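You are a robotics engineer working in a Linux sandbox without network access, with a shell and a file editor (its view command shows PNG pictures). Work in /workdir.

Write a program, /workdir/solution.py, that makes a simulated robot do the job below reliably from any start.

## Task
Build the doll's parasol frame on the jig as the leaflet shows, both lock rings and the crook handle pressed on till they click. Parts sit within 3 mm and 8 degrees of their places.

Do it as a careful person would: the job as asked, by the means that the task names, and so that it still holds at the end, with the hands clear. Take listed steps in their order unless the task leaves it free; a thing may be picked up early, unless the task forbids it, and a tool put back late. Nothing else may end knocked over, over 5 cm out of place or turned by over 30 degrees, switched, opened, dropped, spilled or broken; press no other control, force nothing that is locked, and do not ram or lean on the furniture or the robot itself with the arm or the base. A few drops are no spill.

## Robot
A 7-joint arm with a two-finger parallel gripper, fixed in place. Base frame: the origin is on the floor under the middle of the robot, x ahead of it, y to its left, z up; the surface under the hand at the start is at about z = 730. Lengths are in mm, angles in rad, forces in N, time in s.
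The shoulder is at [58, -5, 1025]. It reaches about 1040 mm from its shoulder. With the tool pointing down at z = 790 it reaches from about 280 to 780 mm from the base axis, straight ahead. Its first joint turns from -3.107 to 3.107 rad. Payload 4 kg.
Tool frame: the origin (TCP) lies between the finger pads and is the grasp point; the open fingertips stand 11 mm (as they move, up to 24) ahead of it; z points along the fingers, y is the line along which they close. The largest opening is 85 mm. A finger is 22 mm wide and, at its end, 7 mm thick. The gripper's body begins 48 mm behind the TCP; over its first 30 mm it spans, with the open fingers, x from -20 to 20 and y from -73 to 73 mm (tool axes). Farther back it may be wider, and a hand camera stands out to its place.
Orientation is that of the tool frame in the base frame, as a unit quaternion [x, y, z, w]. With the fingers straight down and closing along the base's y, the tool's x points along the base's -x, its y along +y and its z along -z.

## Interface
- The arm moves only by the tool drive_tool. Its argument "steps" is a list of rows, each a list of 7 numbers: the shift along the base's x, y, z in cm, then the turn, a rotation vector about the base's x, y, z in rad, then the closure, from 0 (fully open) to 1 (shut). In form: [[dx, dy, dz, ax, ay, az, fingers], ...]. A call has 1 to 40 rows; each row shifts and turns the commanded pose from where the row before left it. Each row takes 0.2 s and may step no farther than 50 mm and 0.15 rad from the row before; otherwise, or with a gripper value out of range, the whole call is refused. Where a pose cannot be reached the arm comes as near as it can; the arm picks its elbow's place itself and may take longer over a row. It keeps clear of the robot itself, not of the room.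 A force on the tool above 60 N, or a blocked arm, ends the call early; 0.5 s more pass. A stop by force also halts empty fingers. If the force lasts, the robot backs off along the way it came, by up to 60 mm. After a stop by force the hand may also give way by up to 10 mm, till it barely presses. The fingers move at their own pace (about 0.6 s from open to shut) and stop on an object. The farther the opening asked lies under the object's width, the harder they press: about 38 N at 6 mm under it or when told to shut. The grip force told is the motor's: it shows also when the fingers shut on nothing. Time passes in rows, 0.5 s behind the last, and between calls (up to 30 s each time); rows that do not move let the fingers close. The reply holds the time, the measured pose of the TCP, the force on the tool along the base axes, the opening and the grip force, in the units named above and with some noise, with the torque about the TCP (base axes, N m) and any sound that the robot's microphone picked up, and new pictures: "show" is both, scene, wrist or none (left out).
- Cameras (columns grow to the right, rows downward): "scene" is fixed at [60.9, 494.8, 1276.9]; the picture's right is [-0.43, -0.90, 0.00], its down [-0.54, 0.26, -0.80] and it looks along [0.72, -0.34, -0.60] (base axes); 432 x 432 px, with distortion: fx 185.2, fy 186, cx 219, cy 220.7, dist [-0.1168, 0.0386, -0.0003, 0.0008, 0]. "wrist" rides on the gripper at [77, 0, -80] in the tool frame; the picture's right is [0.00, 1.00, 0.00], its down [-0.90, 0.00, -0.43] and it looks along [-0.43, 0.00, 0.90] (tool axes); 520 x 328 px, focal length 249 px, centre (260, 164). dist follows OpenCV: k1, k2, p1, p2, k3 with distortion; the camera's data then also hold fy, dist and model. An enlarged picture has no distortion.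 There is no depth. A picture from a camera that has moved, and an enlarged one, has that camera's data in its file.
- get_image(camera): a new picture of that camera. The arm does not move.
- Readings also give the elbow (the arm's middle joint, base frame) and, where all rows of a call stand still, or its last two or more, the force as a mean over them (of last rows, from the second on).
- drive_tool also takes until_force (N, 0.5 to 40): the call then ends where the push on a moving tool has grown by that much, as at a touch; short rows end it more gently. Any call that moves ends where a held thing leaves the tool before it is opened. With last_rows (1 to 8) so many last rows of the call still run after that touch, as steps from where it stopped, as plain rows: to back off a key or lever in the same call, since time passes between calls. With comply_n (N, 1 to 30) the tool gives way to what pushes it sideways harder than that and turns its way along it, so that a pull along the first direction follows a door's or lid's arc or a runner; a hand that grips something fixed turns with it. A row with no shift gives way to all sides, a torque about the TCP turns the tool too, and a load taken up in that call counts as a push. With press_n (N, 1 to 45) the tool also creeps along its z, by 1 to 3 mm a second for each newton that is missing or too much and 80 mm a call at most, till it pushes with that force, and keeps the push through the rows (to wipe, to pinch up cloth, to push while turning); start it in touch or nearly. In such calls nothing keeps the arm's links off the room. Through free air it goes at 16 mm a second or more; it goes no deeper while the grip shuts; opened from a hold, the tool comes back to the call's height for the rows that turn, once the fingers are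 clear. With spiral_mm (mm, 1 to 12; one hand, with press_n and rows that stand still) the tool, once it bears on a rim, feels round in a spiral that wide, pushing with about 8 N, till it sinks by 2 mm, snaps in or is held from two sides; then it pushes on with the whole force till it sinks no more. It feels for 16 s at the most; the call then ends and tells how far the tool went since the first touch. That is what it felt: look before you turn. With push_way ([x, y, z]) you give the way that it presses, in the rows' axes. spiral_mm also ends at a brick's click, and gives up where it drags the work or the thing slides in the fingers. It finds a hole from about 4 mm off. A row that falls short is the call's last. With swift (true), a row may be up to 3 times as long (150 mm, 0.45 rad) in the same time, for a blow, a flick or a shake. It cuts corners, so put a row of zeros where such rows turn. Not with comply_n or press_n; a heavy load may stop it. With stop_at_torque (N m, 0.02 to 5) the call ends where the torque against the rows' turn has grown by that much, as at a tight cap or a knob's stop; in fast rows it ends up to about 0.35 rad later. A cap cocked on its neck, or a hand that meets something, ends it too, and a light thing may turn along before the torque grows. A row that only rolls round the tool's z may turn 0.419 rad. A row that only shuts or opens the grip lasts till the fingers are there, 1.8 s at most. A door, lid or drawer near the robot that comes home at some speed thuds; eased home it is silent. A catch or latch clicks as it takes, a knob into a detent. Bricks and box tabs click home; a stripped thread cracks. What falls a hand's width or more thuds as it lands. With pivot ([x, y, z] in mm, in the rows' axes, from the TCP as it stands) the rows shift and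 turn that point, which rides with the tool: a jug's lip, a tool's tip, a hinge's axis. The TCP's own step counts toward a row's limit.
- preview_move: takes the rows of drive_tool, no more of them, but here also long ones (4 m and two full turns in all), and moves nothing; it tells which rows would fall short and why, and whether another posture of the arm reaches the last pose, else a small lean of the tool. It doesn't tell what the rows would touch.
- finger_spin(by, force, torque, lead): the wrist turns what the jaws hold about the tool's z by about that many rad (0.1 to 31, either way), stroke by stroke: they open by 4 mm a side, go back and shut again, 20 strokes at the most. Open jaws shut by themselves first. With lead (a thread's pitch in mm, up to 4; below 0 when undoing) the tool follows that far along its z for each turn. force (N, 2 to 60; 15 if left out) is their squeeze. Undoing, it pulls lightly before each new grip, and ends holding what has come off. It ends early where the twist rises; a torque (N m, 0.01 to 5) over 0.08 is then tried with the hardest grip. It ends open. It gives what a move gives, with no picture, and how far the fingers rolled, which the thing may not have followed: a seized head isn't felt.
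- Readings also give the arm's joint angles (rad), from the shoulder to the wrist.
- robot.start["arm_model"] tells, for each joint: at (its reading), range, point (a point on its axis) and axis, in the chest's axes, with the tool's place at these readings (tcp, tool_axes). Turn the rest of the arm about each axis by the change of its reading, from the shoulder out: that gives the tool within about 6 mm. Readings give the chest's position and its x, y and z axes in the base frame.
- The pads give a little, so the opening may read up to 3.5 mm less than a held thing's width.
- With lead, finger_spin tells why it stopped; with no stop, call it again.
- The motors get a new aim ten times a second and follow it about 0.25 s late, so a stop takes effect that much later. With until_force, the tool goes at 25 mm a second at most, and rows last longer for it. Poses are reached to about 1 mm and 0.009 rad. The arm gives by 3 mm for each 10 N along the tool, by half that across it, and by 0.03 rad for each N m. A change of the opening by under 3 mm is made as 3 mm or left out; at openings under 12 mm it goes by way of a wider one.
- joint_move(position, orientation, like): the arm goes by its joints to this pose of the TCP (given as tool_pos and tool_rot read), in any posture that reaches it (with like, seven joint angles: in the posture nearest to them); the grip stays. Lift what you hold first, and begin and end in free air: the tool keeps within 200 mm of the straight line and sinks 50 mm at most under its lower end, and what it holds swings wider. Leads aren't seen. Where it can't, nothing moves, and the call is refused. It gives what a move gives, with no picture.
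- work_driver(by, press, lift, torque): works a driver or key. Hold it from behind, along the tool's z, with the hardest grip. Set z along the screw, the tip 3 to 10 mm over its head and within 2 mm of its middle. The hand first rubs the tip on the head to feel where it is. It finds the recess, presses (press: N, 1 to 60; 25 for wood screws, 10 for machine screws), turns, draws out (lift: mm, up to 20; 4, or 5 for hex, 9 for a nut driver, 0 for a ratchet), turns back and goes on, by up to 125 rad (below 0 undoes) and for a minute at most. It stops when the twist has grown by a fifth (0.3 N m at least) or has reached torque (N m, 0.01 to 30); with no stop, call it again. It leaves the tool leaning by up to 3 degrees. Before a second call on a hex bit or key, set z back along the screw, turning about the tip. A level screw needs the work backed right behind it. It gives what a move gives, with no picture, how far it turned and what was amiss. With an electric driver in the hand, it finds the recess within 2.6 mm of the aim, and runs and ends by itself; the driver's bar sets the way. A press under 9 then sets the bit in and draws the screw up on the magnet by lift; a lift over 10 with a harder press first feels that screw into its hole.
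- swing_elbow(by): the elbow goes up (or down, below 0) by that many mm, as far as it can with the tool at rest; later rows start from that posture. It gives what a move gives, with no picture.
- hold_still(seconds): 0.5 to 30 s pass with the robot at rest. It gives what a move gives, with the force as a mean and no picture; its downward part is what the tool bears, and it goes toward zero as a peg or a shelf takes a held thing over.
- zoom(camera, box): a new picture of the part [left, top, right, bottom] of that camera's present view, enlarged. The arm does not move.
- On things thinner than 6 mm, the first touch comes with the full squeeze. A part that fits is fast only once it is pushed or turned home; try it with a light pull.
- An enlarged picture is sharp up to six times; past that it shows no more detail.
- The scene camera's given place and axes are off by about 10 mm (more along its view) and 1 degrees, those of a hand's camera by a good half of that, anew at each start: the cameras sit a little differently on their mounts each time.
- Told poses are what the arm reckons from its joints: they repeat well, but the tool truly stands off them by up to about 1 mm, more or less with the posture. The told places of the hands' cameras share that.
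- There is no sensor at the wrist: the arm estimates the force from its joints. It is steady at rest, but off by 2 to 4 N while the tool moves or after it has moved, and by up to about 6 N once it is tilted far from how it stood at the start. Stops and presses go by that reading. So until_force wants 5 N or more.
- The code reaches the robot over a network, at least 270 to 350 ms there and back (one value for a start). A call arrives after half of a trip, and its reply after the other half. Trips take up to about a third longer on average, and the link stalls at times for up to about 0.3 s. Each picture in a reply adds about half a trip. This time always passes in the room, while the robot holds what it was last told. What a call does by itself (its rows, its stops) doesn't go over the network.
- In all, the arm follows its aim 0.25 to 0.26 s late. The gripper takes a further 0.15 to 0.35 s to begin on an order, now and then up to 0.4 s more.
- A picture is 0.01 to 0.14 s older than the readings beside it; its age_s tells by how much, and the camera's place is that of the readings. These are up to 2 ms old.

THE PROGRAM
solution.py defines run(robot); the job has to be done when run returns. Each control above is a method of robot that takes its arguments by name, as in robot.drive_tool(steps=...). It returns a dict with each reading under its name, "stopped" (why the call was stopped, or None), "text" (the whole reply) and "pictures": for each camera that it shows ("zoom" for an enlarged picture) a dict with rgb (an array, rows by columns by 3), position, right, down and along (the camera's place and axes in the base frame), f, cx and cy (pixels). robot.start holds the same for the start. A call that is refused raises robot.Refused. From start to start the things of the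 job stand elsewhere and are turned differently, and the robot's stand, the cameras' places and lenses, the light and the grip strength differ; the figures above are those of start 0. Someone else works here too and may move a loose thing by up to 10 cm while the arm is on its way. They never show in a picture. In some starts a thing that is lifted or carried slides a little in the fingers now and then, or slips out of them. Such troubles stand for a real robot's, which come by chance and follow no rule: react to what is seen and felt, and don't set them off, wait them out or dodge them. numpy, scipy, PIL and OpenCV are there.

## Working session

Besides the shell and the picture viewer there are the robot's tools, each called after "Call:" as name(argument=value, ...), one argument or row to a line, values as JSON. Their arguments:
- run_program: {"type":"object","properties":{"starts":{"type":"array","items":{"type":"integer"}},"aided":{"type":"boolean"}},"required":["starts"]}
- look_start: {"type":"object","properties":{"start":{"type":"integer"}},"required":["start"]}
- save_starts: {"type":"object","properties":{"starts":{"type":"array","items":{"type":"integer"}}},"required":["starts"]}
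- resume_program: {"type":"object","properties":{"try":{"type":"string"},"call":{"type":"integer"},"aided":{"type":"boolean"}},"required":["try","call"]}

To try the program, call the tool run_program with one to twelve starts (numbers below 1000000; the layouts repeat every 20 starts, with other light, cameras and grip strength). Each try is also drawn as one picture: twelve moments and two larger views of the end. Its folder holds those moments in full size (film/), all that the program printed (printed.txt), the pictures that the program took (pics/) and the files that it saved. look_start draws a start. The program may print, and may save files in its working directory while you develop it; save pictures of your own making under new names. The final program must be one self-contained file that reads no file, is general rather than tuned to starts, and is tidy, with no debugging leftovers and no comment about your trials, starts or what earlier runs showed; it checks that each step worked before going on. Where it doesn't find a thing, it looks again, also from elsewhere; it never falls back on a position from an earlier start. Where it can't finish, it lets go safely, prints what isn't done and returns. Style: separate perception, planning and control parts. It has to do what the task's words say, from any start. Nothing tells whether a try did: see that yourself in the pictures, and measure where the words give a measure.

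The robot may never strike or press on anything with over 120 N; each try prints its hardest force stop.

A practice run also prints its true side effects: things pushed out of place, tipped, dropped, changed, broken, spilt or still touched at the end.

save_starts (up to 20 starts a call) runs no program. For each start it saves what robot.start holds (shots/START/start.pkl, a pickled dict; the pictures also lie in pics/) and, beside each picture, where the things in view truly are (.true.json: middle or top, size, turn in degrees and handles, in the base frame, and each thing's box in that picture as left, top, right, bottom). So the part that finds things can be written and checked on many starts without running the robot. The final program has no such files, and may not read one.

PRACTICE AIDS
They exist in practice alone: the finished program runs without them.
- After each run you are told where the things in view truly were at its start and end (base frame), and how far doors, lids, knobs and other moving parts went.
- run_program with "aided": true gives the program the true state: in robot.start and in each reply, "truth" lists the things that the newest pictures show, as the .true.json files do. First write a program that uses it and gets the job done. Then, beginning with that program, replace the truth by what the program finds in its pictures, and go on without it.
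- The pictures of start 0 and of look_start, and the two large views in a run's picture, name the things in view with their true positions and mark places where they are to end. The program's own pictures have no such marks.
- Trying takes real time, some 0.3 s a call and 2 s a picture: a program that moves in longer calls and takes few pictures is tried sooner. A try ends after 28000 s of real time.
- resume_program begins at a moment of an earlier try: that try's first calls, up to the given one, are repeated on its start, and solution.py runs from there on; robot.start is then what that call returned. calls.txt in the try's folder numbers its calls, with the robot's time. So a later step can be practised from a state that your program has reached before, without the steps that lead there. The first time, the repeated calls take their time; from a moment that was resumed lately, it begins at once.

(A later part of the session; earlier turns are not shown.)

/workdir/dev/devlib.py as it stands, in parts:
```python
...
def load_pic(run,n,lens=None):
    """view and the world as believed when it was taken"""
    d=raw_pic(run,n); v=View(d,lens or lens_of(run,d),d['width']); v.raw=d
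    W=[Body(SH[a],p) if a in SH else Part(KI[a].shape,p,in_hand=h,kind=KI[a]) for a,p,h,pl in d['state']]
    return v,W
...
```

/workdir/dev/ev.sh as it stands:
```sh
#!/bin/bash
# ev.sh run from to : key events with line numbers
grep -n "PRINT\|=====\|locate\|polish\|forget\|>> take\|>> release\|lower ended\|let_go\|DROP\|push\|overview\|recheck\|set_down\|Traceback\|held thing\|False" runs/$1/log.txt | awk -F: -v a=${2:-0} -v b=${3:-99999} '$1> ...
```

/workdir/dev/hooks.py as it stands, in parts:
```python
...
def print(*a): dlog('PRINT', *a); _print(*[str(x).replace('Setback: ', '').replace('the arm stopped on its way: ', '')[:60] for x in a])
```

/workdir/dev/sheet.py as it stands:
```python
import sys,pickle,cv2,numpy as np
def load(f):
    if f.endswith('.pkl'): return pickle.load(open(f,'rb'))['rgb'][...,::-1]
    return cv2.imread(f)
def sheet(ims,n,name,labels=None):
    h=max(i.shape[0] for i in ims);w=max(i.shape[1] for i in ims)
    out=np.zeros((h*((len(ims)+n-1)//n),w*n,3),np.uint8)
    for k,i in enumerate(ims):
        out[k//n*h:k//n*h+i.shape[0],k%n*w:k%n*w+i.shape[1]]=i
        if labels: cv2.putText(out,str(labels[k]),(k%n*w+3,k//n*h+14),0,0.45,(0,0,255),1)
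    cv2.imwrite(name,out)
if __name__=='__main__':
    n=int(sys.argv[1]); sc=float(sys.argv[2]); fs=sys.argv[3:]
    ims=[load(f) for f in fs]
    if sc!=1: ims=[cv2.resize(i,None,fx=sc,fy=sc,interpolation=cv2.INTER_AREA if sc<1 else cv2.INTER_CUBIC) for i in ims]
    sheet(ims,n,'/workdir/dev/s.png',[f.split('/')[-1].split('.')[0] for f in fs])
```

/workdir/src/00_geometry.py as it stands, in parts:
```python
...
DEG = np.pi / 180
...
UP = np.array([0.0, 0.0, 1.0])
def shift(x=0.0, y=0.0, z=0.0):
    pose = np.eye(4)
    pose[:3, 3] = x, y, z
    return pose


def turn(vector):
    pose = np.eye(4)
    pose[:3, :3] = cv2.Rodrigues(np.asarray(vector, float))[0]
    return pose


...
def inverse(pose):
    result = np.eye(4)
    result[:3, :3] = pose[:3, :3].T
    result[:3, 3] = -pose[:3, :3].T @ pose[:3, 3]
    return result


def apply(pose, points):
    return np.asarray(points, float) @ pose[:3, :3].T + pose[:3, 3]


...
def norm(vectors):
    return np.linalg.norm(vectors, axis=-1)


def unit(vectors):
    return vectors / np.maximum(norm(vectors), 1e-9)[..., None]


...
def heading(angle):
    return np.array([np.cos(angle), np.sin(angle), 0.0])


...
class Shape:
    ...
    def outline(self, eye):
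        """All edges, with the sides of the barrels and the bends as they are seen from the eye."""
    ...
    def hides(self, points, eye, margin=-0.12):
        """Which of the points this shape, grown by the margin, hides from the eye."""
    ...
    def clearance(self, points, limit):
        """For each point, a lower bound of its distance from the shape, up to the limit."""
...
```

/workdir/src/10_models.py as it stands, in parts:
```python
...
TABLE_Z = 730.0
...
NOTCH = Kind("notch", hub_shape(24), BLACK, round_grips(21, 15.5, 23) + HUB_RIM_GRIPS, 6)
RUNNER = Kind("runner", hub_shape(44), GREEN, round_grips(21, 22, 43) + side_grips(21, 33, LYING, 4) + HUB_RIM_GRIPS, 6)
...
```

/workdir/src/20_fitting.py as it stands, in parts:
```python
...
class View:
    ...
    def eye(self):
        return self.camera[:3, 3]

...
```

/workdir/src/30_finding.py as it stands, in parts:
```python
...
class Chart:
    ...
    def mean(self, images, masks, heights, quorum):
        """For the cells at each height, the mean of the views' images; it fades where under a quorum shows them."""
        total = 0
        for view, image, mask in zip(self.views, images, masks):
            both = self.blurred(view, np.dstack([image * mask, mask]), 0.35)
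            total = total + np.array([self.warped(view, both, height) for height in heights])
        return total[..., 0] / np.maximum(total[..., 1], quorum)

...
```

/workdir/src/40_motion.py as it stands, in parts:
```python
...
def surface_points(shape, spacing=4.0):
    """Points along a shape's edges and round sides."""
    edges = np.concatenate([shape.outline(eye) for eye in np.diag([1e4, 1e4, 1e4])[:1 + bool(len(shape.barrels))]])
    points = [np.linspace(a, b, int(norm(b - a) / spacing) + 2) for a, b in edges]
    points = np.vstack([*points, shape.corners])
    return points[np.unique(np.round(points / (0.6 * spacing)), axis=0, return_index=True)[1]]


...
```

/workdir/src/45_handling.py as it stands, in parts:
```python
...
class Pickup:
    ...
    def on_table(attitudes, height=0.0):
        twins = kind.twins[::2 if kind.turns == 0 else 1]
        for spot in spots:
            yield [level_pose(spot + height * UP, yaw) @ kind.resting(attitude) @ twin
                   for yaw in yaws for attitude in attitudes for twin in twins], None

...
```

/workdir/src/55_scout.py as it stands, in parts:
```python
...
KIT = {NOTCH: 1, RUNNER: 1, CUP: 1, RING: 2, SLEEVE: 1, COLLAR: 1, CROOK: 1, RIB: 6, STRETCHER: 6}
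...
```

```bash
cd /workdir && sed -n '649,657p;682,690p;906,914p;1069,1084p' runs/023_start3/log.txt | cut -c1-190; grep -n "left the tool" -B3 runs/023_start3/calls.txt | head -20 | cut -c1-250
```

```text
>> take stretcher at [149. 600. 755.] up [0. 0. 1.] w 3.9 at [38.  0. 20.] z [ 0.34 -0.   -0.94] cost 0.0 waycost 0.3
  #372 1049.9s drive_tool26 up111  pos [147.7 597.5 812.2] F [-2.4  0.5  1.1] w 16.0  
  pic114 #373 zoom 2.5 view-aim [-0.05 -0.54 -0.41] q [ 1.71  0.78  0.32  1.61 -0.08  0.48 -0.48]
fit133 take stretcher True d [ 0.51 -0.33 -0.1  -0.13 -0.06  0.05] | 1.11 1.11 1.11 0.92 1.00
  #374 1052.1s drive_tool2 up0  pos [147.5 598.5 812.6] F [-2.6  1.   0.5] w 16.0  
  #375 1054.9s drive_tool9 up-5 {'until_force': 8.0} pos [147.5 598.5 775.3] F [-2.6  0.4 -0.6] w 16.0  
  #376 1056.4s drive_tool1 up0  pos [147.5 598.6 775.6] F [-2.6  0.4 -0.7] w 4.0  
  #377 1058.4s drive_tool6 up38  pos [147.8 598.5 814.2] F [-0.9  0.4 -2.6] w 0.0 stopped in row 6: the held thing left the tool 
!! take: the arm stopped on its way: stopped in row 6: the held thing left the tool; the commanded pose is now the measured one
>> take stretcher at [148. 597. 755.] up [-0.   -0.02 -1.  ] w 3.9 at [ 38.  -0. -20.] z [0.34 0.   0.94] cost 0.0 waycost 0.3
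  #391 1104.2s drive_tool14 up-1  pos [147.8 594.2 813. ] F [-2.3  2.3 -0.9] w 16.0  
  pic121 #392 zoom 2.5 view-aim [ 0.9  -0.32  0.03] q [ 1.71  0.77  0.32  1.62 -0.1   0.47 -0.52]
fit140 take stretcher True d [ 0.01 -0.3   0.18 -0.28 -0.21  0.02] | 1.12 1.13 1.12 0.92 1.03
  #393 1106.6s drive_tool2 up-0  pos [146.8 595.3 812.2] F [-2.   1.2 -0.5] w 16.0  
  #394 1109.2s drive_tool9 up-5 {'until_force': 8.0} pos [145.7 595.1 774.8] F [-1.5  1.2 -0.3] w 16.0  
  #395 1110.8s drive_tool1 up0  pos [145.8 595.  774.8] F [-1.5  1.3 -0.1] w 4.0  
  #396 1112.8s drive_tool6 up38  pos [145.7 595.2 813.2] F [-1.9  0.6 -1.3] w 0.0 stopped in row 6: the held thing left the tool 
!! take: the arm stopped on its way: stopped in row 6: the held thing left the tool; the commanded pose is now the measured one
>> take stretcher at [ 42. 656. 755.] up [ 0.   -0.01 -1.  ] w 3.9 at [ 53.  -0. -20.] z [0.34 0.   0.94] cost 0.8 waycost 0.4
  #528 1445.2s drive_tool16 up-1  pos [ 51.  665.4 813.4] F [-2.8  1.1  0.1] w 16.0  
  pic163 #529 zoom 2.5 view-aim [-0.32  0.81  0.11] q [ 1.87  0.93  0.34  1.26 -0.01  0.75 -0.93]
fit172 take stretcher True d [-0.04 -0.18  0.04 -0.05  0.32 -0.12] | 1.13 1.13 1.13 0.93 1.02
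  #530 1447.6s drive_tool2 up0  pos [ 51.8 664.5 813.1] F [-2.4  2.   0.8] w 16.0  
  #531 1450.3s drive_tool9 up-5 {'until_force': 8.0} pos [ 52.3 665.1 775.6] F [-3.3  1.  -0.5] w 16.0  
  #532 1451.8s drive_tool1 up0  pos [ 52.3 665.1 775.9] F [-3.3  1.  -0.5] w 4.0  
  #533 1453.8s drive_tool6 up38  pos [ 52.  665.4 814. ] F [-1.8  0.9 -0.8] w 0.0 stopped in row 6: the held thing left the tool 
!! take: the arm stopped on its way: stopped in row 6: the held thing left the tool; the commanded pose is now the measured one
DROP collar row 10 of 30 at [474. 274. 868.]
  #623 1701.0s drive_tool14 up68  pos [454.  272.4 879.6] F [-1.9  2.   0.8] w 31.7  
  #624 1702.5s drive_tool1 up0  pos [454.2 272.4 879.5] F [-1.8  2.   0.8] w 0.0  
!! put: dropped
PRINT Setback: dropped
>> recover 
>> forget collar [ 0.  0. 20.]
  #625 1704.4s drive_tool5 up30  pos [453.9 272.6 909.9] F [-0.2 -0.2 -1.5] w 0.0  
>> track_jig 
!! track_jig: there is no free viewpoint
PRINT Setback: there is no free viewpoint
>> recover 
  #626 1706.4s drive_tool5 up30  pos [454.7 272.6 939.9] F [-2.1  0.1 -0.2] w 0.0  
>> track_jig 
!! track_jig: there is no free viewpoint
PRINT Setback: there is no free viewpoint
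```

```bash
cd /workdir && W=140 dev/ev.sh 023_start15 | grep -v "locate.*none\|lower ended\|locate.*FOUND\|^[0-9]*: #\|release\|take.*cost [01]\.. waycost [01]\|^[0-9]*:= " | head -100
```

```text
1:overview 
45:fit7 polish notch FOUND mid [434.24 188.88 754.51] up [0 0 1] moved 0 | 0.95/0.74 rival 0.52/9 0.52/9
55:fit9 polish runner FOUND mid [725.74 248.19 752.42] up [0 0 1] moved 0 | 1.12/0.80 rival 0.80/3 0.80/3
64:fit11 polish tip cup FOUND mid [571.89 71.03 737.1 ] up [0 0 1] moved 0 | 1.10/0.79 rival 0.75/33
172:DROP rib row 2 of 14 at [147 667 811]
176:PRINT dropped
178:forget rib [22 0 13]
193:recheck 
198:fit32 polish stretcher FOUND mid [26.92 632.71 755.34] up [0 0 1] moved 1 | 1.09/0.80 rival 0.98/89 0.98/89
209:fit36 polish rib FOUND mid [151.87 696.6 762.74] up [-0.03 0 1 ] moved 0 | 1.15/0.84 rival 1.09/154 1.09/154
235:take rib at [111 747 760] up [0 0 1] w 5.0 at [95 0 19] z [0.21 0 -0.98] cost 1.2 waycost 2.0
259:take rib at [90 773 760] up [0 0 1] w 5.0 at [90 0 24] z [0.37 0 -0.93] cost 2.7 waycost 1.5
278:PRINT there is no free viewpoint
313:take lock ring at [483 239 752] up [0 0 1] w 50.0 at [5 0 25] z [-0.62 0 -0.79] cost 2.1 waycost 0.2
321:DROP lock ring row 19 of 26 at [361 412 1020]
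325:PRINT dropped
327:forget lock ring [8 0 20]
349:recheck 
354:fit65 polish rib FOUND mid [278.63 501.41 779.92] up [-0.02 0 1 ] moved 4 | 1.16/0.89 rival 1.11/154 1.11/154
355:forget rib [278 501 778]
365:fit67 polish lock ring FOUND mid [359.51 403.34 782.92] up [0 0.06 1 ] moved 1 | 0.95/0.67 rival
386:PRINT there is no free viewpoint
401:PRINT there is no free viewpoint
443:recheck 
448:fit89 polish lock ring none mid [357.36 402.7 777.81] up [0.2 -0.62 0.76] moved 20 | 0.36/0.15 rival 0.35/11 0.33/19
449:forget lock ring [360 403 783]
450:take lock ring at [543 179 752] up [0 0 1] w 50.0 at [5 0 25] z [-0.62 0 -0.79] cost 2.1 waycost 0.3
485:DROP sleeve row 9 of 20 at [507 312 967]
489:PRINT dropped
491:forget sleeve [6 0 20]
518:fit100 polish lock ring FOUND mid [358.86 373.01 757.62] up [0.21 -0.13 0.97] moved 0 | 1.03/0.72 rival
527:fit102 polish sleeve FOUND mid [512.73 299.21 753.27] up [0 0 1] moved 0 | 0.92/0.62 rival
577:DROP runner row 20 of 28 at [474 373 986]
581:PRINT dropped
583:forget runner [10 0 25]
608:fit115 polish runner FOUND mid [526.16 362.62 759.86] up [0.37 0 0.93] moved 0 | 1.07/0.76 rival 0.74/5 0.65/10
695:DROP stretcher row 8 of 15 at [236 537 831]
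699:PRINT dropped
701:forget stretcher [-3 0 20]
730:fit134 polish stretcher FOUND mid [206.44 537.97 733.74] up [0 0 1] moved 0 | 1.14/0.83 rival 1.02/89 1.02/89
732:take stretcher at [206 538 734] up [0 0 1] w 3.9 at [5 0 26] z [0.53 0 -0.85] cost 4.3 waycost 0.5
740:set_down 
810:DROP stretcher row 9 of 23 at [123 556 825]
814:PRINT dropped
816:forget stretcher [-3 0 20]
841:fit149 polish stretcher FOUND mid [194.9 544.88 733.2 ] up [0 0.02 1 ] moved 0 | 1.16/0.87 rival 1.09/89 1.09/89
878:PRINT the arm stopped on its way: stopped in row 9: the held thing left the tool; the commanded pose is now the measured one
880:forget stretcher [-3 0 20]
897:fit155 polish stretcher FOUND mid [-11.3 558.12 741.47] up [0.19 0.1 0.98] moved 0 | 1.07/0.73 rival 0.96/9 0.96/9
938:push 
939:forget lock ring [359 373 758]
941:PRINT the lock ring lies where it can't be gripped
975:fit179 polish lock ring FOUND mid [359.11 372.7 757.52] up [-0.14 -0.2 0.97] moved 0 | 1.00/0.69 rival
995:push 
996:forget lock ring [359 373 758]
998:PRINT the lock ring lies where it can't be gripped
1031:fit202 polish lock ring FOUND mid [359.23 372.83 757.52] up [0.09 0.23 0.97] moved 0 | 0.99/0.73 rival
1049:push 
1050:forget lock ring [359 373 758]
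1052:PRINT the lock ring lies where it can't be gripped
1085:fit223 polish lock ring FOUND mid [359.24 372.88 757.66] up [-0.05 0.24 0.97] moved 0 | 1.03/0.72 rival
1102:push 
1103:forget lock ring [359 373 758]
1105:PRINT the lock ring lies where it can't be gripped
1136:fit243 polish lock ring FOUND mid [359.27 372.78 757.65] up [-0.1 0.22 0.97] moved 0 | 1.05/0.73 rival
1156:push 
1157:forget lock ring [359 373 758]
1159:PRINT the lock ring lies where it can't be gripped
1193:fit267 polish lock ring FOUND mid [359.22 372.87 757.21] up [0.24 0.05 0.97] moved 0 | 1.08/0.79 rival
1211:push 
1212:forget lock ring [359 373 757]
1214:PRINT the lock ring lies where it can't be gripped
1247:fit290 polish lock ring FOUND mid [359.16 372.86 757.28] up [0.17 -0.18 0.97] moved 0 | 1.02/0.77 rival
1265:push 
1266:forget lock ring [359 373 757]
1268:PRINT the lock ring lies where it can't be gripped
1304:fit312 polish lock ring FOUND mid [359.22 372.82 757.4 ] up [0.17 -0.17 0.97] moved 0 | 1.02/0.76 rival
1324:push 
1325:forget lock ring [359 373 757]
1327:PRINT the lock ring lies where it can't be gripped
1328:PRINT Stopped: the lock ring lies where it can't be gripped
1330:PRINT Not done: lock ring, tip cup, collar, crook handle
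```

```bash
cd /workdir && which gcc cc g++ clang tcc rustc go; pip list 2>/dev/null | head -40; cat dev/p2.py dev/t4.py | head -90; cat > /tmp/a.py <<'E'
import sys; sys.path.insert(0,'/workdir/dev')
from devlib import *
ims=[]
for n in (219,220,221):
    d=pickle.load(open('/workdir/runs/023_start6/v%03d.pkl'%n,'rb')); ims.append(cv2.imdecode(d['png'],1)[...,::-1])
ims=[cv2.resize(i,(520,328)) for i in ims]
f=cv2.imread('/workdir/runs/023_start6/film/07_1553s.png'); f=cv2.resize(f,None,fx=520/f.shape[0],fy=520/f.shape[0])
f=np.pad(f,((0,0),(0,max(1560-f.shape[1],0)),(0,0)))[:,:1560]
cv2.imwrite('/workdir/dev/s.png',np.vstack([np.hstack(ims),f]))
E
python3 /tmp/a.py
```

```text
# offline planning test: sequence of regrasps from assorted lies
from devlib import *
run='021_start3'
v,W=load_pic(run,100); L=v.lens
chart=Chart([load_pic(run,k,L)[0] for k in range(1,12)],*WORKSPACE)
def world(n):
    v,W=load_pic(run,n,L); fx={f:next(b for b in W if b.shape is f.shape) for f in FIXTURES}; return W,fx
q=np.array([0.4,0.9,0,0.9,0,1.3,1.5])
def chain(kind,pose,step,n):
    W,fx=world(n); W=[b for b in W if not b.in_hand and getattr(b,'kind',None) is not kind]
    goals=[fx[JIG].pose@step.place@turn_z(k*SIXTH)@t for k in range(step.directions) for t in kind.twins]; out=[]
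    for k in range(4):
        part=Part(kind.shape,pose,kind=kind); t=time.process_time()
        pk=Pickup(part,W,q); way=pk.way_to(goals,step.height,lambda g:g.settled is None)
        if way: out.append('GOAL z%s c%.1f (%.0fs)'%(way.grip.pose[:3,2].round(1),way.grip.cost+way.cost,time.process_time()-t)); break
        for i,(poses,suits) in enumerate(resting_places(kind,chart,fx,W)):
            way=pk.way_to(poses,REST_HEIGHT,suits)
            if way: break
        else: out.append('STUCK (%.0fs)'%(time.process_time()-t)); break
        lv=way_to_leave(poses,REST_HEIGHT,way.grip,pk.others,way.joints); pose=lv.pose
        out.append('set%d up%s (%.0fs)'%(i,pose[2,:3].round(1),time.process_time()-t))
        # settle
        mid=apply(pose,kind.middle); z=pose[2,2]
        if isinstance(kind,Rod):
            roll=np.arctan2(-pose[2,1],pose[2,2]); 
            if abs(wrap(roll,np.pi/2))>0.1:
                tgt=0 if abs(roll)<0.9 else np.pi if (abs(roll)>2.3 and kind is STRETCHER) else np.sign(roll)*np.pi/2
                low=apply(pose,kind.shape.corners)[:,2].min(); low=742 if low>738 else 730
                pose=shift(mid[0],mid[1],low)@kind.resting(turn_z(yaw_of(pose))@turn_x(tgt))
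        elif kind is CROOK: pose=shift(mid[0],mid[1],730)@kind.resting(swing(pose[:3,1]*np.sign(pose[2,1]),UP)@pose)
        elif abs(z)>0.3: pose=shift(mid[0],mid[1],730)@kind.resting(swing(pose[:3,2]*np.sign(z),UP)@pose)
        elif kind in (NOTCH,RUNNER): pose=shift(mid[0],mid[1],730)@kind.resting(turn(np.cross(UP,pose[:3,2])*0.45*(kind is RUNNER))@pose)
        else: pose=shift(mid[0],mid[1],730)@kind.resting(pose)
    return out
S={s.kind:s for s in LEAFLET_STEPS[::-1]}
if __name__=='__main__':
  for name in sys.argv[1:]:
    kind=KI[name]; n={'notch':12,'rib':20,'lockring':60,'sleeve':66,'runner':69,'stretcher':73,'tipcup':96,'collar':99,'crookhandle':103}[name]
    atts={'crookhandle':[turn_x(np.pi/2),turn_x(-np.pi/2),turn_x(np.pi/2)@turn_z(-0.45)],'rib':[turn_x(a*DEG) for a in (0,90,-100,180,80)],'stretcher':[turn_x(a*DEG) for a in (0,90,30)]}.get(name,[turn_x(a*DEG) for a in (90,116,150,180)])
    for att in atts:
        for yaw,place in ((0.3,(420,150)),(2.6,(300,250))):
            pose=level_pose([*place,730],yaw)@kind.resting(att)
            print(name,pose[2,:3].round(2),'yaw',yaw,' -> '.join(chain(kind,pose,S[kind],n)),flush=True)
from devlib import *
run='022_start15'
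n=max(int(f[-7:-4]) for f in glob.glob('/workdir/runs/%s/v*.pkl'%run))
v,W=load_pic(run,n); L=v.lens
chart=Chart([load_pic(run,k,L)[0] for k in range(1,12)],*WORKSPACE)
fx={f:next(b for b in W if b.shape is f.shape) for f in FIXTURES}
ring=[b for b in W if getattr(b,'kind',None) is RING and b.middle[2]<760 and norm(b.middle[:2]-[392,357])<20][0]
O=[b for b in W if b is not ring]; q=np.array([0.4,0.9,0,0.9,0,1.3,1.5])
step=LEAFLET_STEPS[16]; goals=[fx[JIG].pose@step.place@t for t in RING.twins]
for k in range(3):
    t=time.process_time(); pk=Pickup(ring,O,q,6); print('exits',[(round(c,1),np.round(s[-1])) for c,s in pk.exits],time.process_time()-t)
    way=pk.way_to(goals,step.height,lambda g:g.settled is None); print('direct',way and (way.cost,way.exit),time.process_time()-t)
    if way: break
    for i,(poses,suits) in enumerate(resting_places(RING,chart,fx,O)):
        way=pk.way_to(poses,REST_HEIGHT,suits)
        if way: break
    print('rest',i,way and (way.cost,way.exit),time.process_time()-t)
    if way: break
    way=plan_push(ring,O,q); print('push',way and (way.cost,way.pose[:3,3]-ring.pose[:3,3],way.path[1][:3,3],way.path[1][:3,2]),time.process_time()-t)
    ring.pose=way.posewhich: no gcc in (/usr/local/sbin:/usr/local/bin:/usr/sbin:/usr/bin:/sbin:/bin)
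which: no cc in (/usr/local/sbin:/usr/local/bin:/usr/sbin:/usr/bin:/sbin:/bin)
which: no g++ in (/usr/local/sbin:/usr/local/bin:/usr/sbin:/usr/bin:/sbin:/bin)
which: no clang in (/usr/local/sbin:/usr/local/bin:/usr/sbin:/usr/bin:/sbin:/bin)
which: no tcc in (/usr/local/sbin:/usr/local/bin:/usr/sbin:/usr/bin:/sbin:/bin)
which: no rustc in (/usr/local/sbin:/usr/local/bin:/usr/sbin:/usr/bin:/sbin:/bin)
which: no go in (/usr/local/sbin:/usr/local/bin:/usr/sbin:/usr/bin:/sbin:/bin)
```

View /workdir/dev/s.png

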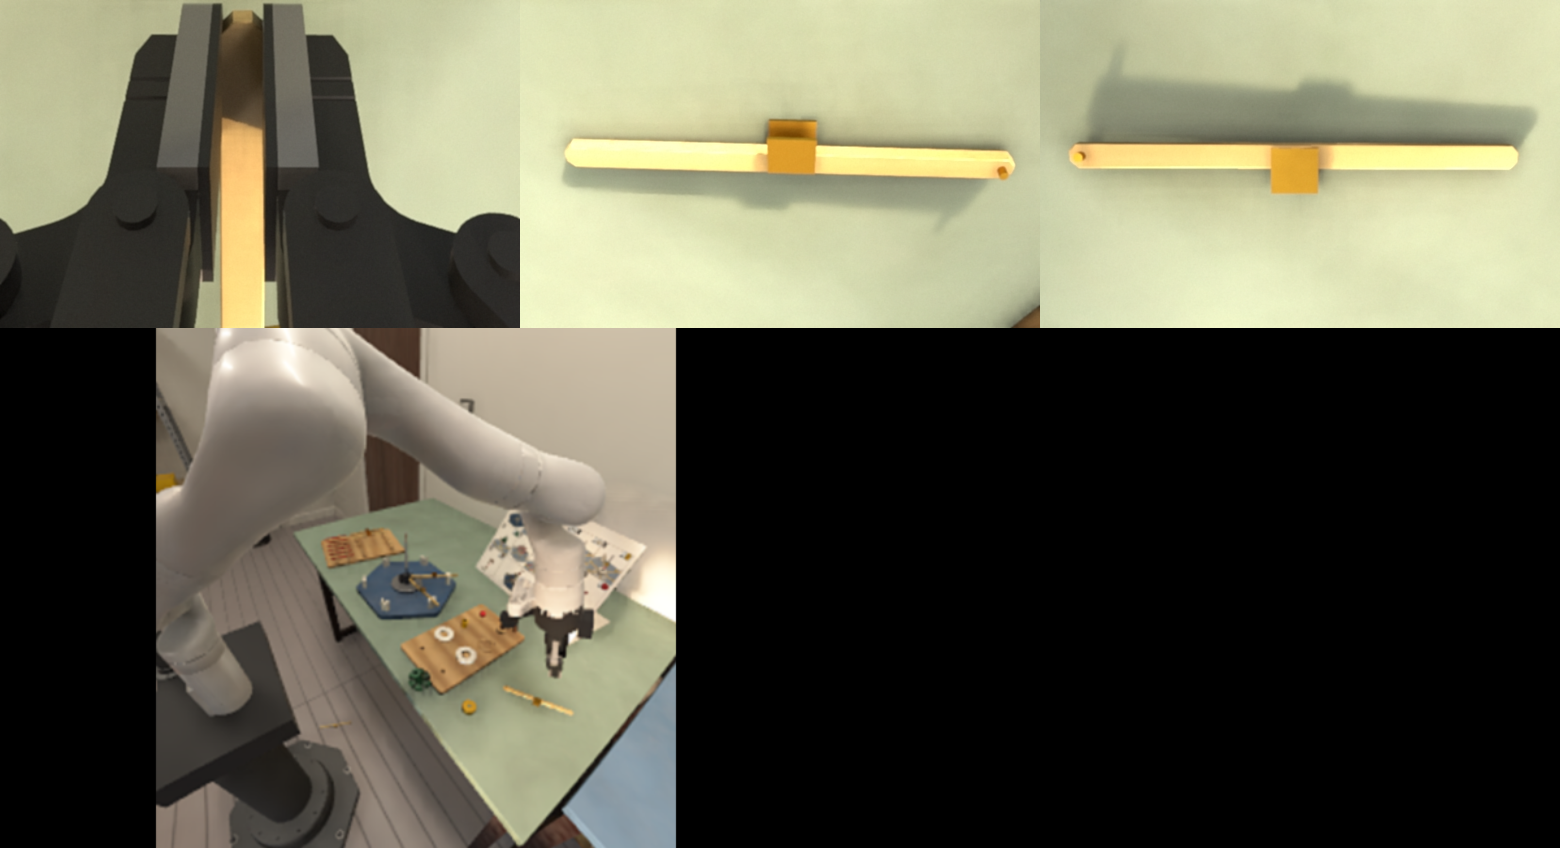

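```bash
cd /workdir && sed -n 28,50p src/30_finding.py; cat > /tmp/a.py <<'E'
import sys; sys.path.insert(0,'/workdir/dev')
from devlib import *
for n,pts in ((220,[(130,152),(130,162),(420,160),(270,160),(100,60)]),(221,[(100,157),(400,157),(280,175),(100,260)])):
    v,W=load_pic('023_start6',n); print(v.size,v.lens.table_tone)
    for x,y in pts:
        x=int(x*v.size[0]/520); y=int(y*v.size[1]/328)
        print(n,v.rgb[y,x],[round(float(t[y,x]*k),2) for t,k in zip(v.tint,(1,57.3,1))])
# how often are things clipped
for run in ('023_start6','023_start0','023_start3','023_start15','022_start1','022_start2','022_start7','022_start10','022_start17'):
    fr=[]
    for f in sorted(glob.glob('/workdir/runs/%s/v*.pkl'%run))[:100:3]:
        d=pickle.load(open(f,'rb')); im=cv2.imdecode(d['png'],1); fr.append((im.max(2)>=250).mean())
    print(run,np.round(np.percentile(fr,[50,90,100]),3))
E
python3 /tmp/a.py
```

```text
    def warped(self, view, image, height, finer=1):
        size = finer * len(self.places)
        return cv2.warpPerspective(image, self.mapping(view, height, finer), (size, size),
                                   flags=cv2.INTER_LINEAR | cv2.WARP_INVERSE_MAP)

    def blurred(self, view, image, share):
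        """The view's image, blurred over this share of a cell."""
        scale = view.focal / (view.eye[2] - TABLE_Z)
        return cv2.GaussianBlur(image, (0, 0), max(share * self.cell * scale, 0.3))

    def mean(self, images, masks, heights, quorum):
        """For the cells at each height, the mean of the views' images; it fades where under a quorum shows them."""
        total = 0
        for view, image, mask in zip(self.views, images, masks):
            both = self.blurred(view, np.dstack([image * mask, mask]), 0.35)
            total = total + np.array([self.warped(view, both, height) for height in heights])
        return total[..., 0] / np.maximum(total[..., 1], quorum)

    def colours(self, colour, height):
        return self.mean([view.likeness(colour) for view in self.views], self.masks, [height], 0.5)[0]

    def _slopes(self, level):
        """For eight directions, how well an edge across that direction shows in each cell at this level."""
[520 328] [ 5.15 -0.05 -0.19]
220 [255 254 182] [0.29, -13.52, 0.25]
220 [253 254 167] [0.26, -10.82, 0.34]
220 [252 245 148] [0.22, -4.95, 0.41]
220 [222 157  44] [-0.36, 13.85, 1.16]
220 [224 228 182] [0.21, -28.87, 0.16]
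[520 328] [ 5.15 -0.05 -0.19]
221 [255 228 140] [0.17, 7.1, 0.4]
221 [254 255 162] [0.26, -9.81, 0.37]
221 [141 135 103] [-0.3, -3.46, 0.19]
221 [223 227 186] [0.22, -34.15, 0.14]
023_start6 [0.01 0.08 0.13]
023_start0 [0.01 0.06 0.18]
023_start3 [0.01 0.03 0.07]
023_start15 [0.   0.   0.02]
022_start1 [0.   0.01 0.03]
022_start2 [0.   0.   0.02]
022_start7 [0. 0. 0.]
022_start10 [0.   0.   0.02]
022_start17 [0.   0.01 0.05]
```

```bash
cd /workdir
cat > dev/phys.py <<'E'
# simple rigid-body drop simulation (dev only)
from devlib import *
_fine=functools.cache(lambda shape: surface_points(shape,2.0))
def _stack(solids):
    n=max(len(p) for p,_ in solids); P=np.zeros((len(solids),n,4)); P[:,:,3]=-1e6
    for k,(p,_) in enumerate(solids): P[k,:len(p)]=p
    lo=np.array([c.min(0) for _,c in solids]); hi=np.array([c.max(0) for _,c in solids]); return P,lo,hi
@functools.cache
def _own(shape):
    P,lo,hi=_stack(shape.solids); rng=np.random.default_rng(0); pts=rng.uniform(lo.min(0),hi.max(0),(40000,3)); pts=pts[shape.clearance(pts,1)<0]
    if shape in (NOTCH.shape,RUNNER.shape): pts=pts[norm(pts[:,:2])>5]
    c=pts.mean(0); d=pts-c; I=np.eye(3)*(d**2).sum(1).mean()-d.T@d/len(d); return P,lo,hi,c,I
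def _contacts(P,lo,hi,pts,m):
    ks,js=np.nonzero(np.all((pts[None]>lo[:,None]-m)&(pts[None]<hi[:,None]+m),2))
    if not len(ks): return np.zeros((0,3)),np.zeros((0,3)),np.zeros(0)
    h=np.einsum('npj,nj->np',P[ks,:,:3],pts[js])+P[ks,:,3]; b=h.argmax(1); d=h.max(1); ok=d<m
    return pts[js[ok]],P[ks[ok],b[ok],:3],d[ok]
def fall(shape,pose,bodies,v=(0,0,0),w=(0,0,0),on_table=None,mu=0.7,T=2.5):
    P,lo,hi,c,I=_own(shape); mine=_fine(shape); R=pose[:3,:3].copy(); x=apply(pose,c); v=np.array(v,float); w=np.array(w,float); rad=norm(mine-c).max()
    bodies=[b for b in bodies if b.shape.solids]
    WP,Wlo,Whi=_stack([(p@inverse(b.pose),apply(b.pose,cs)) for b in bodies for p,cs in b.shape.solids]); WPts=np.vstack([apply(b.pose,_fine(b.shape)) for b in bodies])
    t=0; calm=0; anchor=None
    while t<T and x[2]>TABLE_Z-80:
        if anchor is None or norm(x-anchor)>8:
            anchor=x.copy(); s=np.all((x>Wlo-rad-12)&(x<Whi+rad+12),1); nP,nlo,nhi=WP[s],Wlo[s],Whi[s]; npts=WPts[norm(WPts-x)<rad+12]
        sp=norm(v)+norm(w)*rad; dt=min(0.003,1.2/max(sp,1)); m=0.15+min(sp*dt*1.2,1.4)
        pts=(mine-c)@R.T+x; l,h=pts.min(0)-m,pts.max(0)+m; s=np.all((nhi>l)&(nlo<h),1)
        p1,n1,d1=_contacts(nP[s],nlo[s],nhi[s],pts,m)
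        o=npts[np.all((npts>l)&(npts<h),1)]; p2,n2,d2=_contacts(P,lo,hi,(o-x)@R+c,m); p2=(p2-c)@R.T+x; n2=-n2@R.T
        k=(pts[:,2]<TABLE_Z+m)&(pts[:,2]>TABLE_Z-3)
        if on_table is not None and k.any(): k[k]=on_table(pts[k])
        p=np.vstack([p1,p2,pts[k]]); n=np.vstack([n1,n2,np.tile(UP,(k.sum(),1))]); d=np.r_[d1,d2,pts[k,2]-TABLE_Z]
        v[2]-=9810*dt
        if len(p):
            if len(p)>20:
                f=np.c_[p,20*n]; pick=[d.argmin()]; dist=norm(f-f[pick[0]])
                for _ in range(19): pick.append((dist-25*d).argmax()); dist=np.minimum(dist,norm(f-f[pick[-1]])); dist[pick]=-99
                p,n,d=p[pick],n[pick],d[pick]
            t1=unit(np.cross(n,[0.6,0.64,0.48])); D=np.stack([n,t1,np.cross(n,t1)],1); J=np.concatenate([D,np.cross((p-x)[:,None],D)],2).reshape(-1,6)
            Mi=np.eye(6); Mi[3:,3:]=R@np.linalg.inv(I)@R.T; A=J@Mi@J.T; b=J@np.r_[v,w]; b[::3]+=np.where(d>0,d/dt,np.maximum(0.15*(d+0.05)/dt,-25)*(d<-0.05))
            L=np.linalg.eigvalsh(np.linalg.cholesky(Mi).T@J.T@J@np.linalg.cholesky(Mi))[-1]; lam=np.zeros(len(b)); y=lam
            for it in range(45):
                z=(y-(A@y+b)/L).reshape(-1,3); z[:,0]=np.maximum(z[:,0],0); z[:,1:]*=np.minimum(1,mu*z[:,0]/np.maximum(np.hypot(z[:,1],z[:,2]),1e-12))[:,None]
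                z=z.ravel(); y=z+it/(it+3)*(z-lam); lam=z
            u=Mi@J.T@lam; v+=u[:3]; w+=u[3:]
            if lam.any(): w*=1-3*dt
        x=x+v*dt; R=turn(w*dt)[:3,:3]@R; t+=dt
        calm=calm+dt if norm(v)+norm(w)*min(rad,15)<6 else 0
        if calm>0.12: break
    out=np.eye(4); out[:3,:3]=R; out[:3,3]=x-R@c; return out
def draw(bodies,at,name='/workdir/dev/s.png',size=130,marks=(),views=((0,89),(20,25),(110,25)),write=True):
    ims=[]
    for az,el in views:
        d=heading(az*DEG)*np.cos(el*DEG)+UP*np.sin(el*DEG); eye=at+3000*d; r=unit(np.cross(UP,d)); u=np.cross(d,r); im=np.full((400,400,3),255,np.uint8)
        for b in bodies:
            if norm(apply(b.pose,b.shape.corners)-at).min()>size*1.8: continue
            e=apply(b.pose,b.shape.outline(apply(inverse(b.pose),eye))); pts=np.vstack([np.linspace(a,z,int(norm(z-a)*200/size)+2) for a,z in e]); pts=pts[norm(pts-at)<size*1.8]
            for o in bodies: pts=pts[~o.shape.hides(apply(inverse(o.pose),pts),apply(inverse(o.pose),eye),-0.25)]
            px=np.round(np.c_[(pts-at)@r,-(pts-at)@u]*200/size+200).astype(int); px=px[np.all((px>=0)&(px<400),1)]
            im[px[:,1],px[:,0]]=(0,0,255) if b in marks else (0,120,0) if getattr(b,'kind',None) else (90,90,90)
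        ims.append(im)
    im=np.hstack(ims)
    if write: cv2.imwrite(name,im)
    return im
if __name__=='__main__':
    rng=np.random.default_rng(0); v,W=load_pic('022_start0',20)
    for kind in KIT:
        out=[]; t=time.process_time()
        for k in range(8):
            p=fall(kind.shape,shift(300,0,790+(0 if isinstance(kind,Rod) else 150))@turn(rng.normal(size=3)*0.15),W[:1],rng.normal(size=3)*[80,80,20],rng.normal(size=3)*3)
            out.append('%s z%.1f d%.0f'%(p[2,:3].round(1),apply(p,kind.shape.corners)[:,2].min()-730,norm(p[:2,3]-[300,0])))
        print(kind.name,'%.1fs'%((time.process_time()-t)/8),*[o.replace(' ','') for o in out])
E
cd dev && python3 phys.py
```

```text
notch 0.3s [0.0.1.]z-0.0d18 [-0.-0.1.]z-0.0d36 [0.0.1.]z-0.0d24 [-0.-0.1.]z-0.0d18 [0.0.1.]z-0.0d14 [-0.0.1.]z-0.0d29 [-0.-0.1.]z-0.0d59 [-0.-0.-1.]z-0.0d62
runner 0.3s [-0.90.-0.4]z-0.0d11 [0.-0.1.]z-0.0d41 [0.-0.1.]z-0.0d8 [-0.0.1.]z-0.0d47 [0.-0.1.]z-0.0d24 [-0.-0.1.]z-0.0d12 [0.0.1.]z-0.0d34 [0.-0.1.]z-0.0d72
tip cup 0.2s [0.0.1.]z-0.0d15 [0.0.-1.]z-0.0d21 [0.0.1.]z-0.0d17 [0.0.-1.]z-0.0d18 [-0.-0.1.]z-0.0d24 [-0.0.-1.]z-0.0d14 [0.-0.1.]z-0.0d17 [-0.0.1.]z-0.0d44
lock ring 0.2s [0.-0.1.]z-0.0d44 [0.-0.1.]z-0.0d42 [-0.0.1.]z-0.0d34 [0.-0.1.]z-0.0d28 [0.0.1.]z-0.0d14 [0.0.1.]z-0.0d20 [0.0.1.]z-0.0d14 [-0.0.1.]z-0.0d14
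sleeve 0.3s [1.-0.20.]z-0.0d41 [-1.0.20.]z-0.0d36 [0.90.50.]z-0.0d5 [0.7-0.80.]z-0.2d20 [1.-0.20.]z-0.0d8 [0.9-0.5-0.]z-0.0d27 [-1.-0.20.]z-0.0d72 [-0.70.80.]z-0.2d24
collar 0.1s [-0.0.1.]z-0.0d12 [0.-0.1.]z-0.0d20 [-0.0.-1.]z-0.0d45 [-0.-0.-1.]z-0.0d34 [-0.6-0.8-0.]z0.1d9 [-0.0.1.]z-0.0d2 [-0.-0.-1.]z-0.0d37 [-0.7-0.7-0.]z-0.0d23
crook handle 0.3s [-0.1.-0.]z-0.0d59 [-0.1.-0.]z-0.0d60 [-0.-1.-0.]z-0.0d26 [-0.1.-0.]z-0.0d43 [-0.-1.-0.]z-0.0d33 [-0.1.-0.]z-0.0d140 [-0.-1.-0.]z-0.0d32 [-0.1.0.]z-0.0d150
rib 0.3s [-0.-0.1.]z-0.0d17 [0.0.1.]z-0.0d43 [0.1-0.90.5]z0.0d19 [-0.-1.0.1]z-0.0d47 [0.11.-0.1]z0.0d2 [-0.-1.0.1]z-0.0d50 [-0.-0.1.]z-0.0d34 [-0.1.0.1]z-0.0d34
stretcher 0.2s [-0.-0.1.]z-0.0d15 [0.0.1.]z-0.0d20 [-0.-0.-1.]z-0.0d34 [-0.-0.1.]z-0.0d6 [0.-0.1.]z-0.0d55 [0.0.1.]z-0.0d20 [-0.-1.-0.]z-0.0d5 [0.0.1.]z-0.0d5
```

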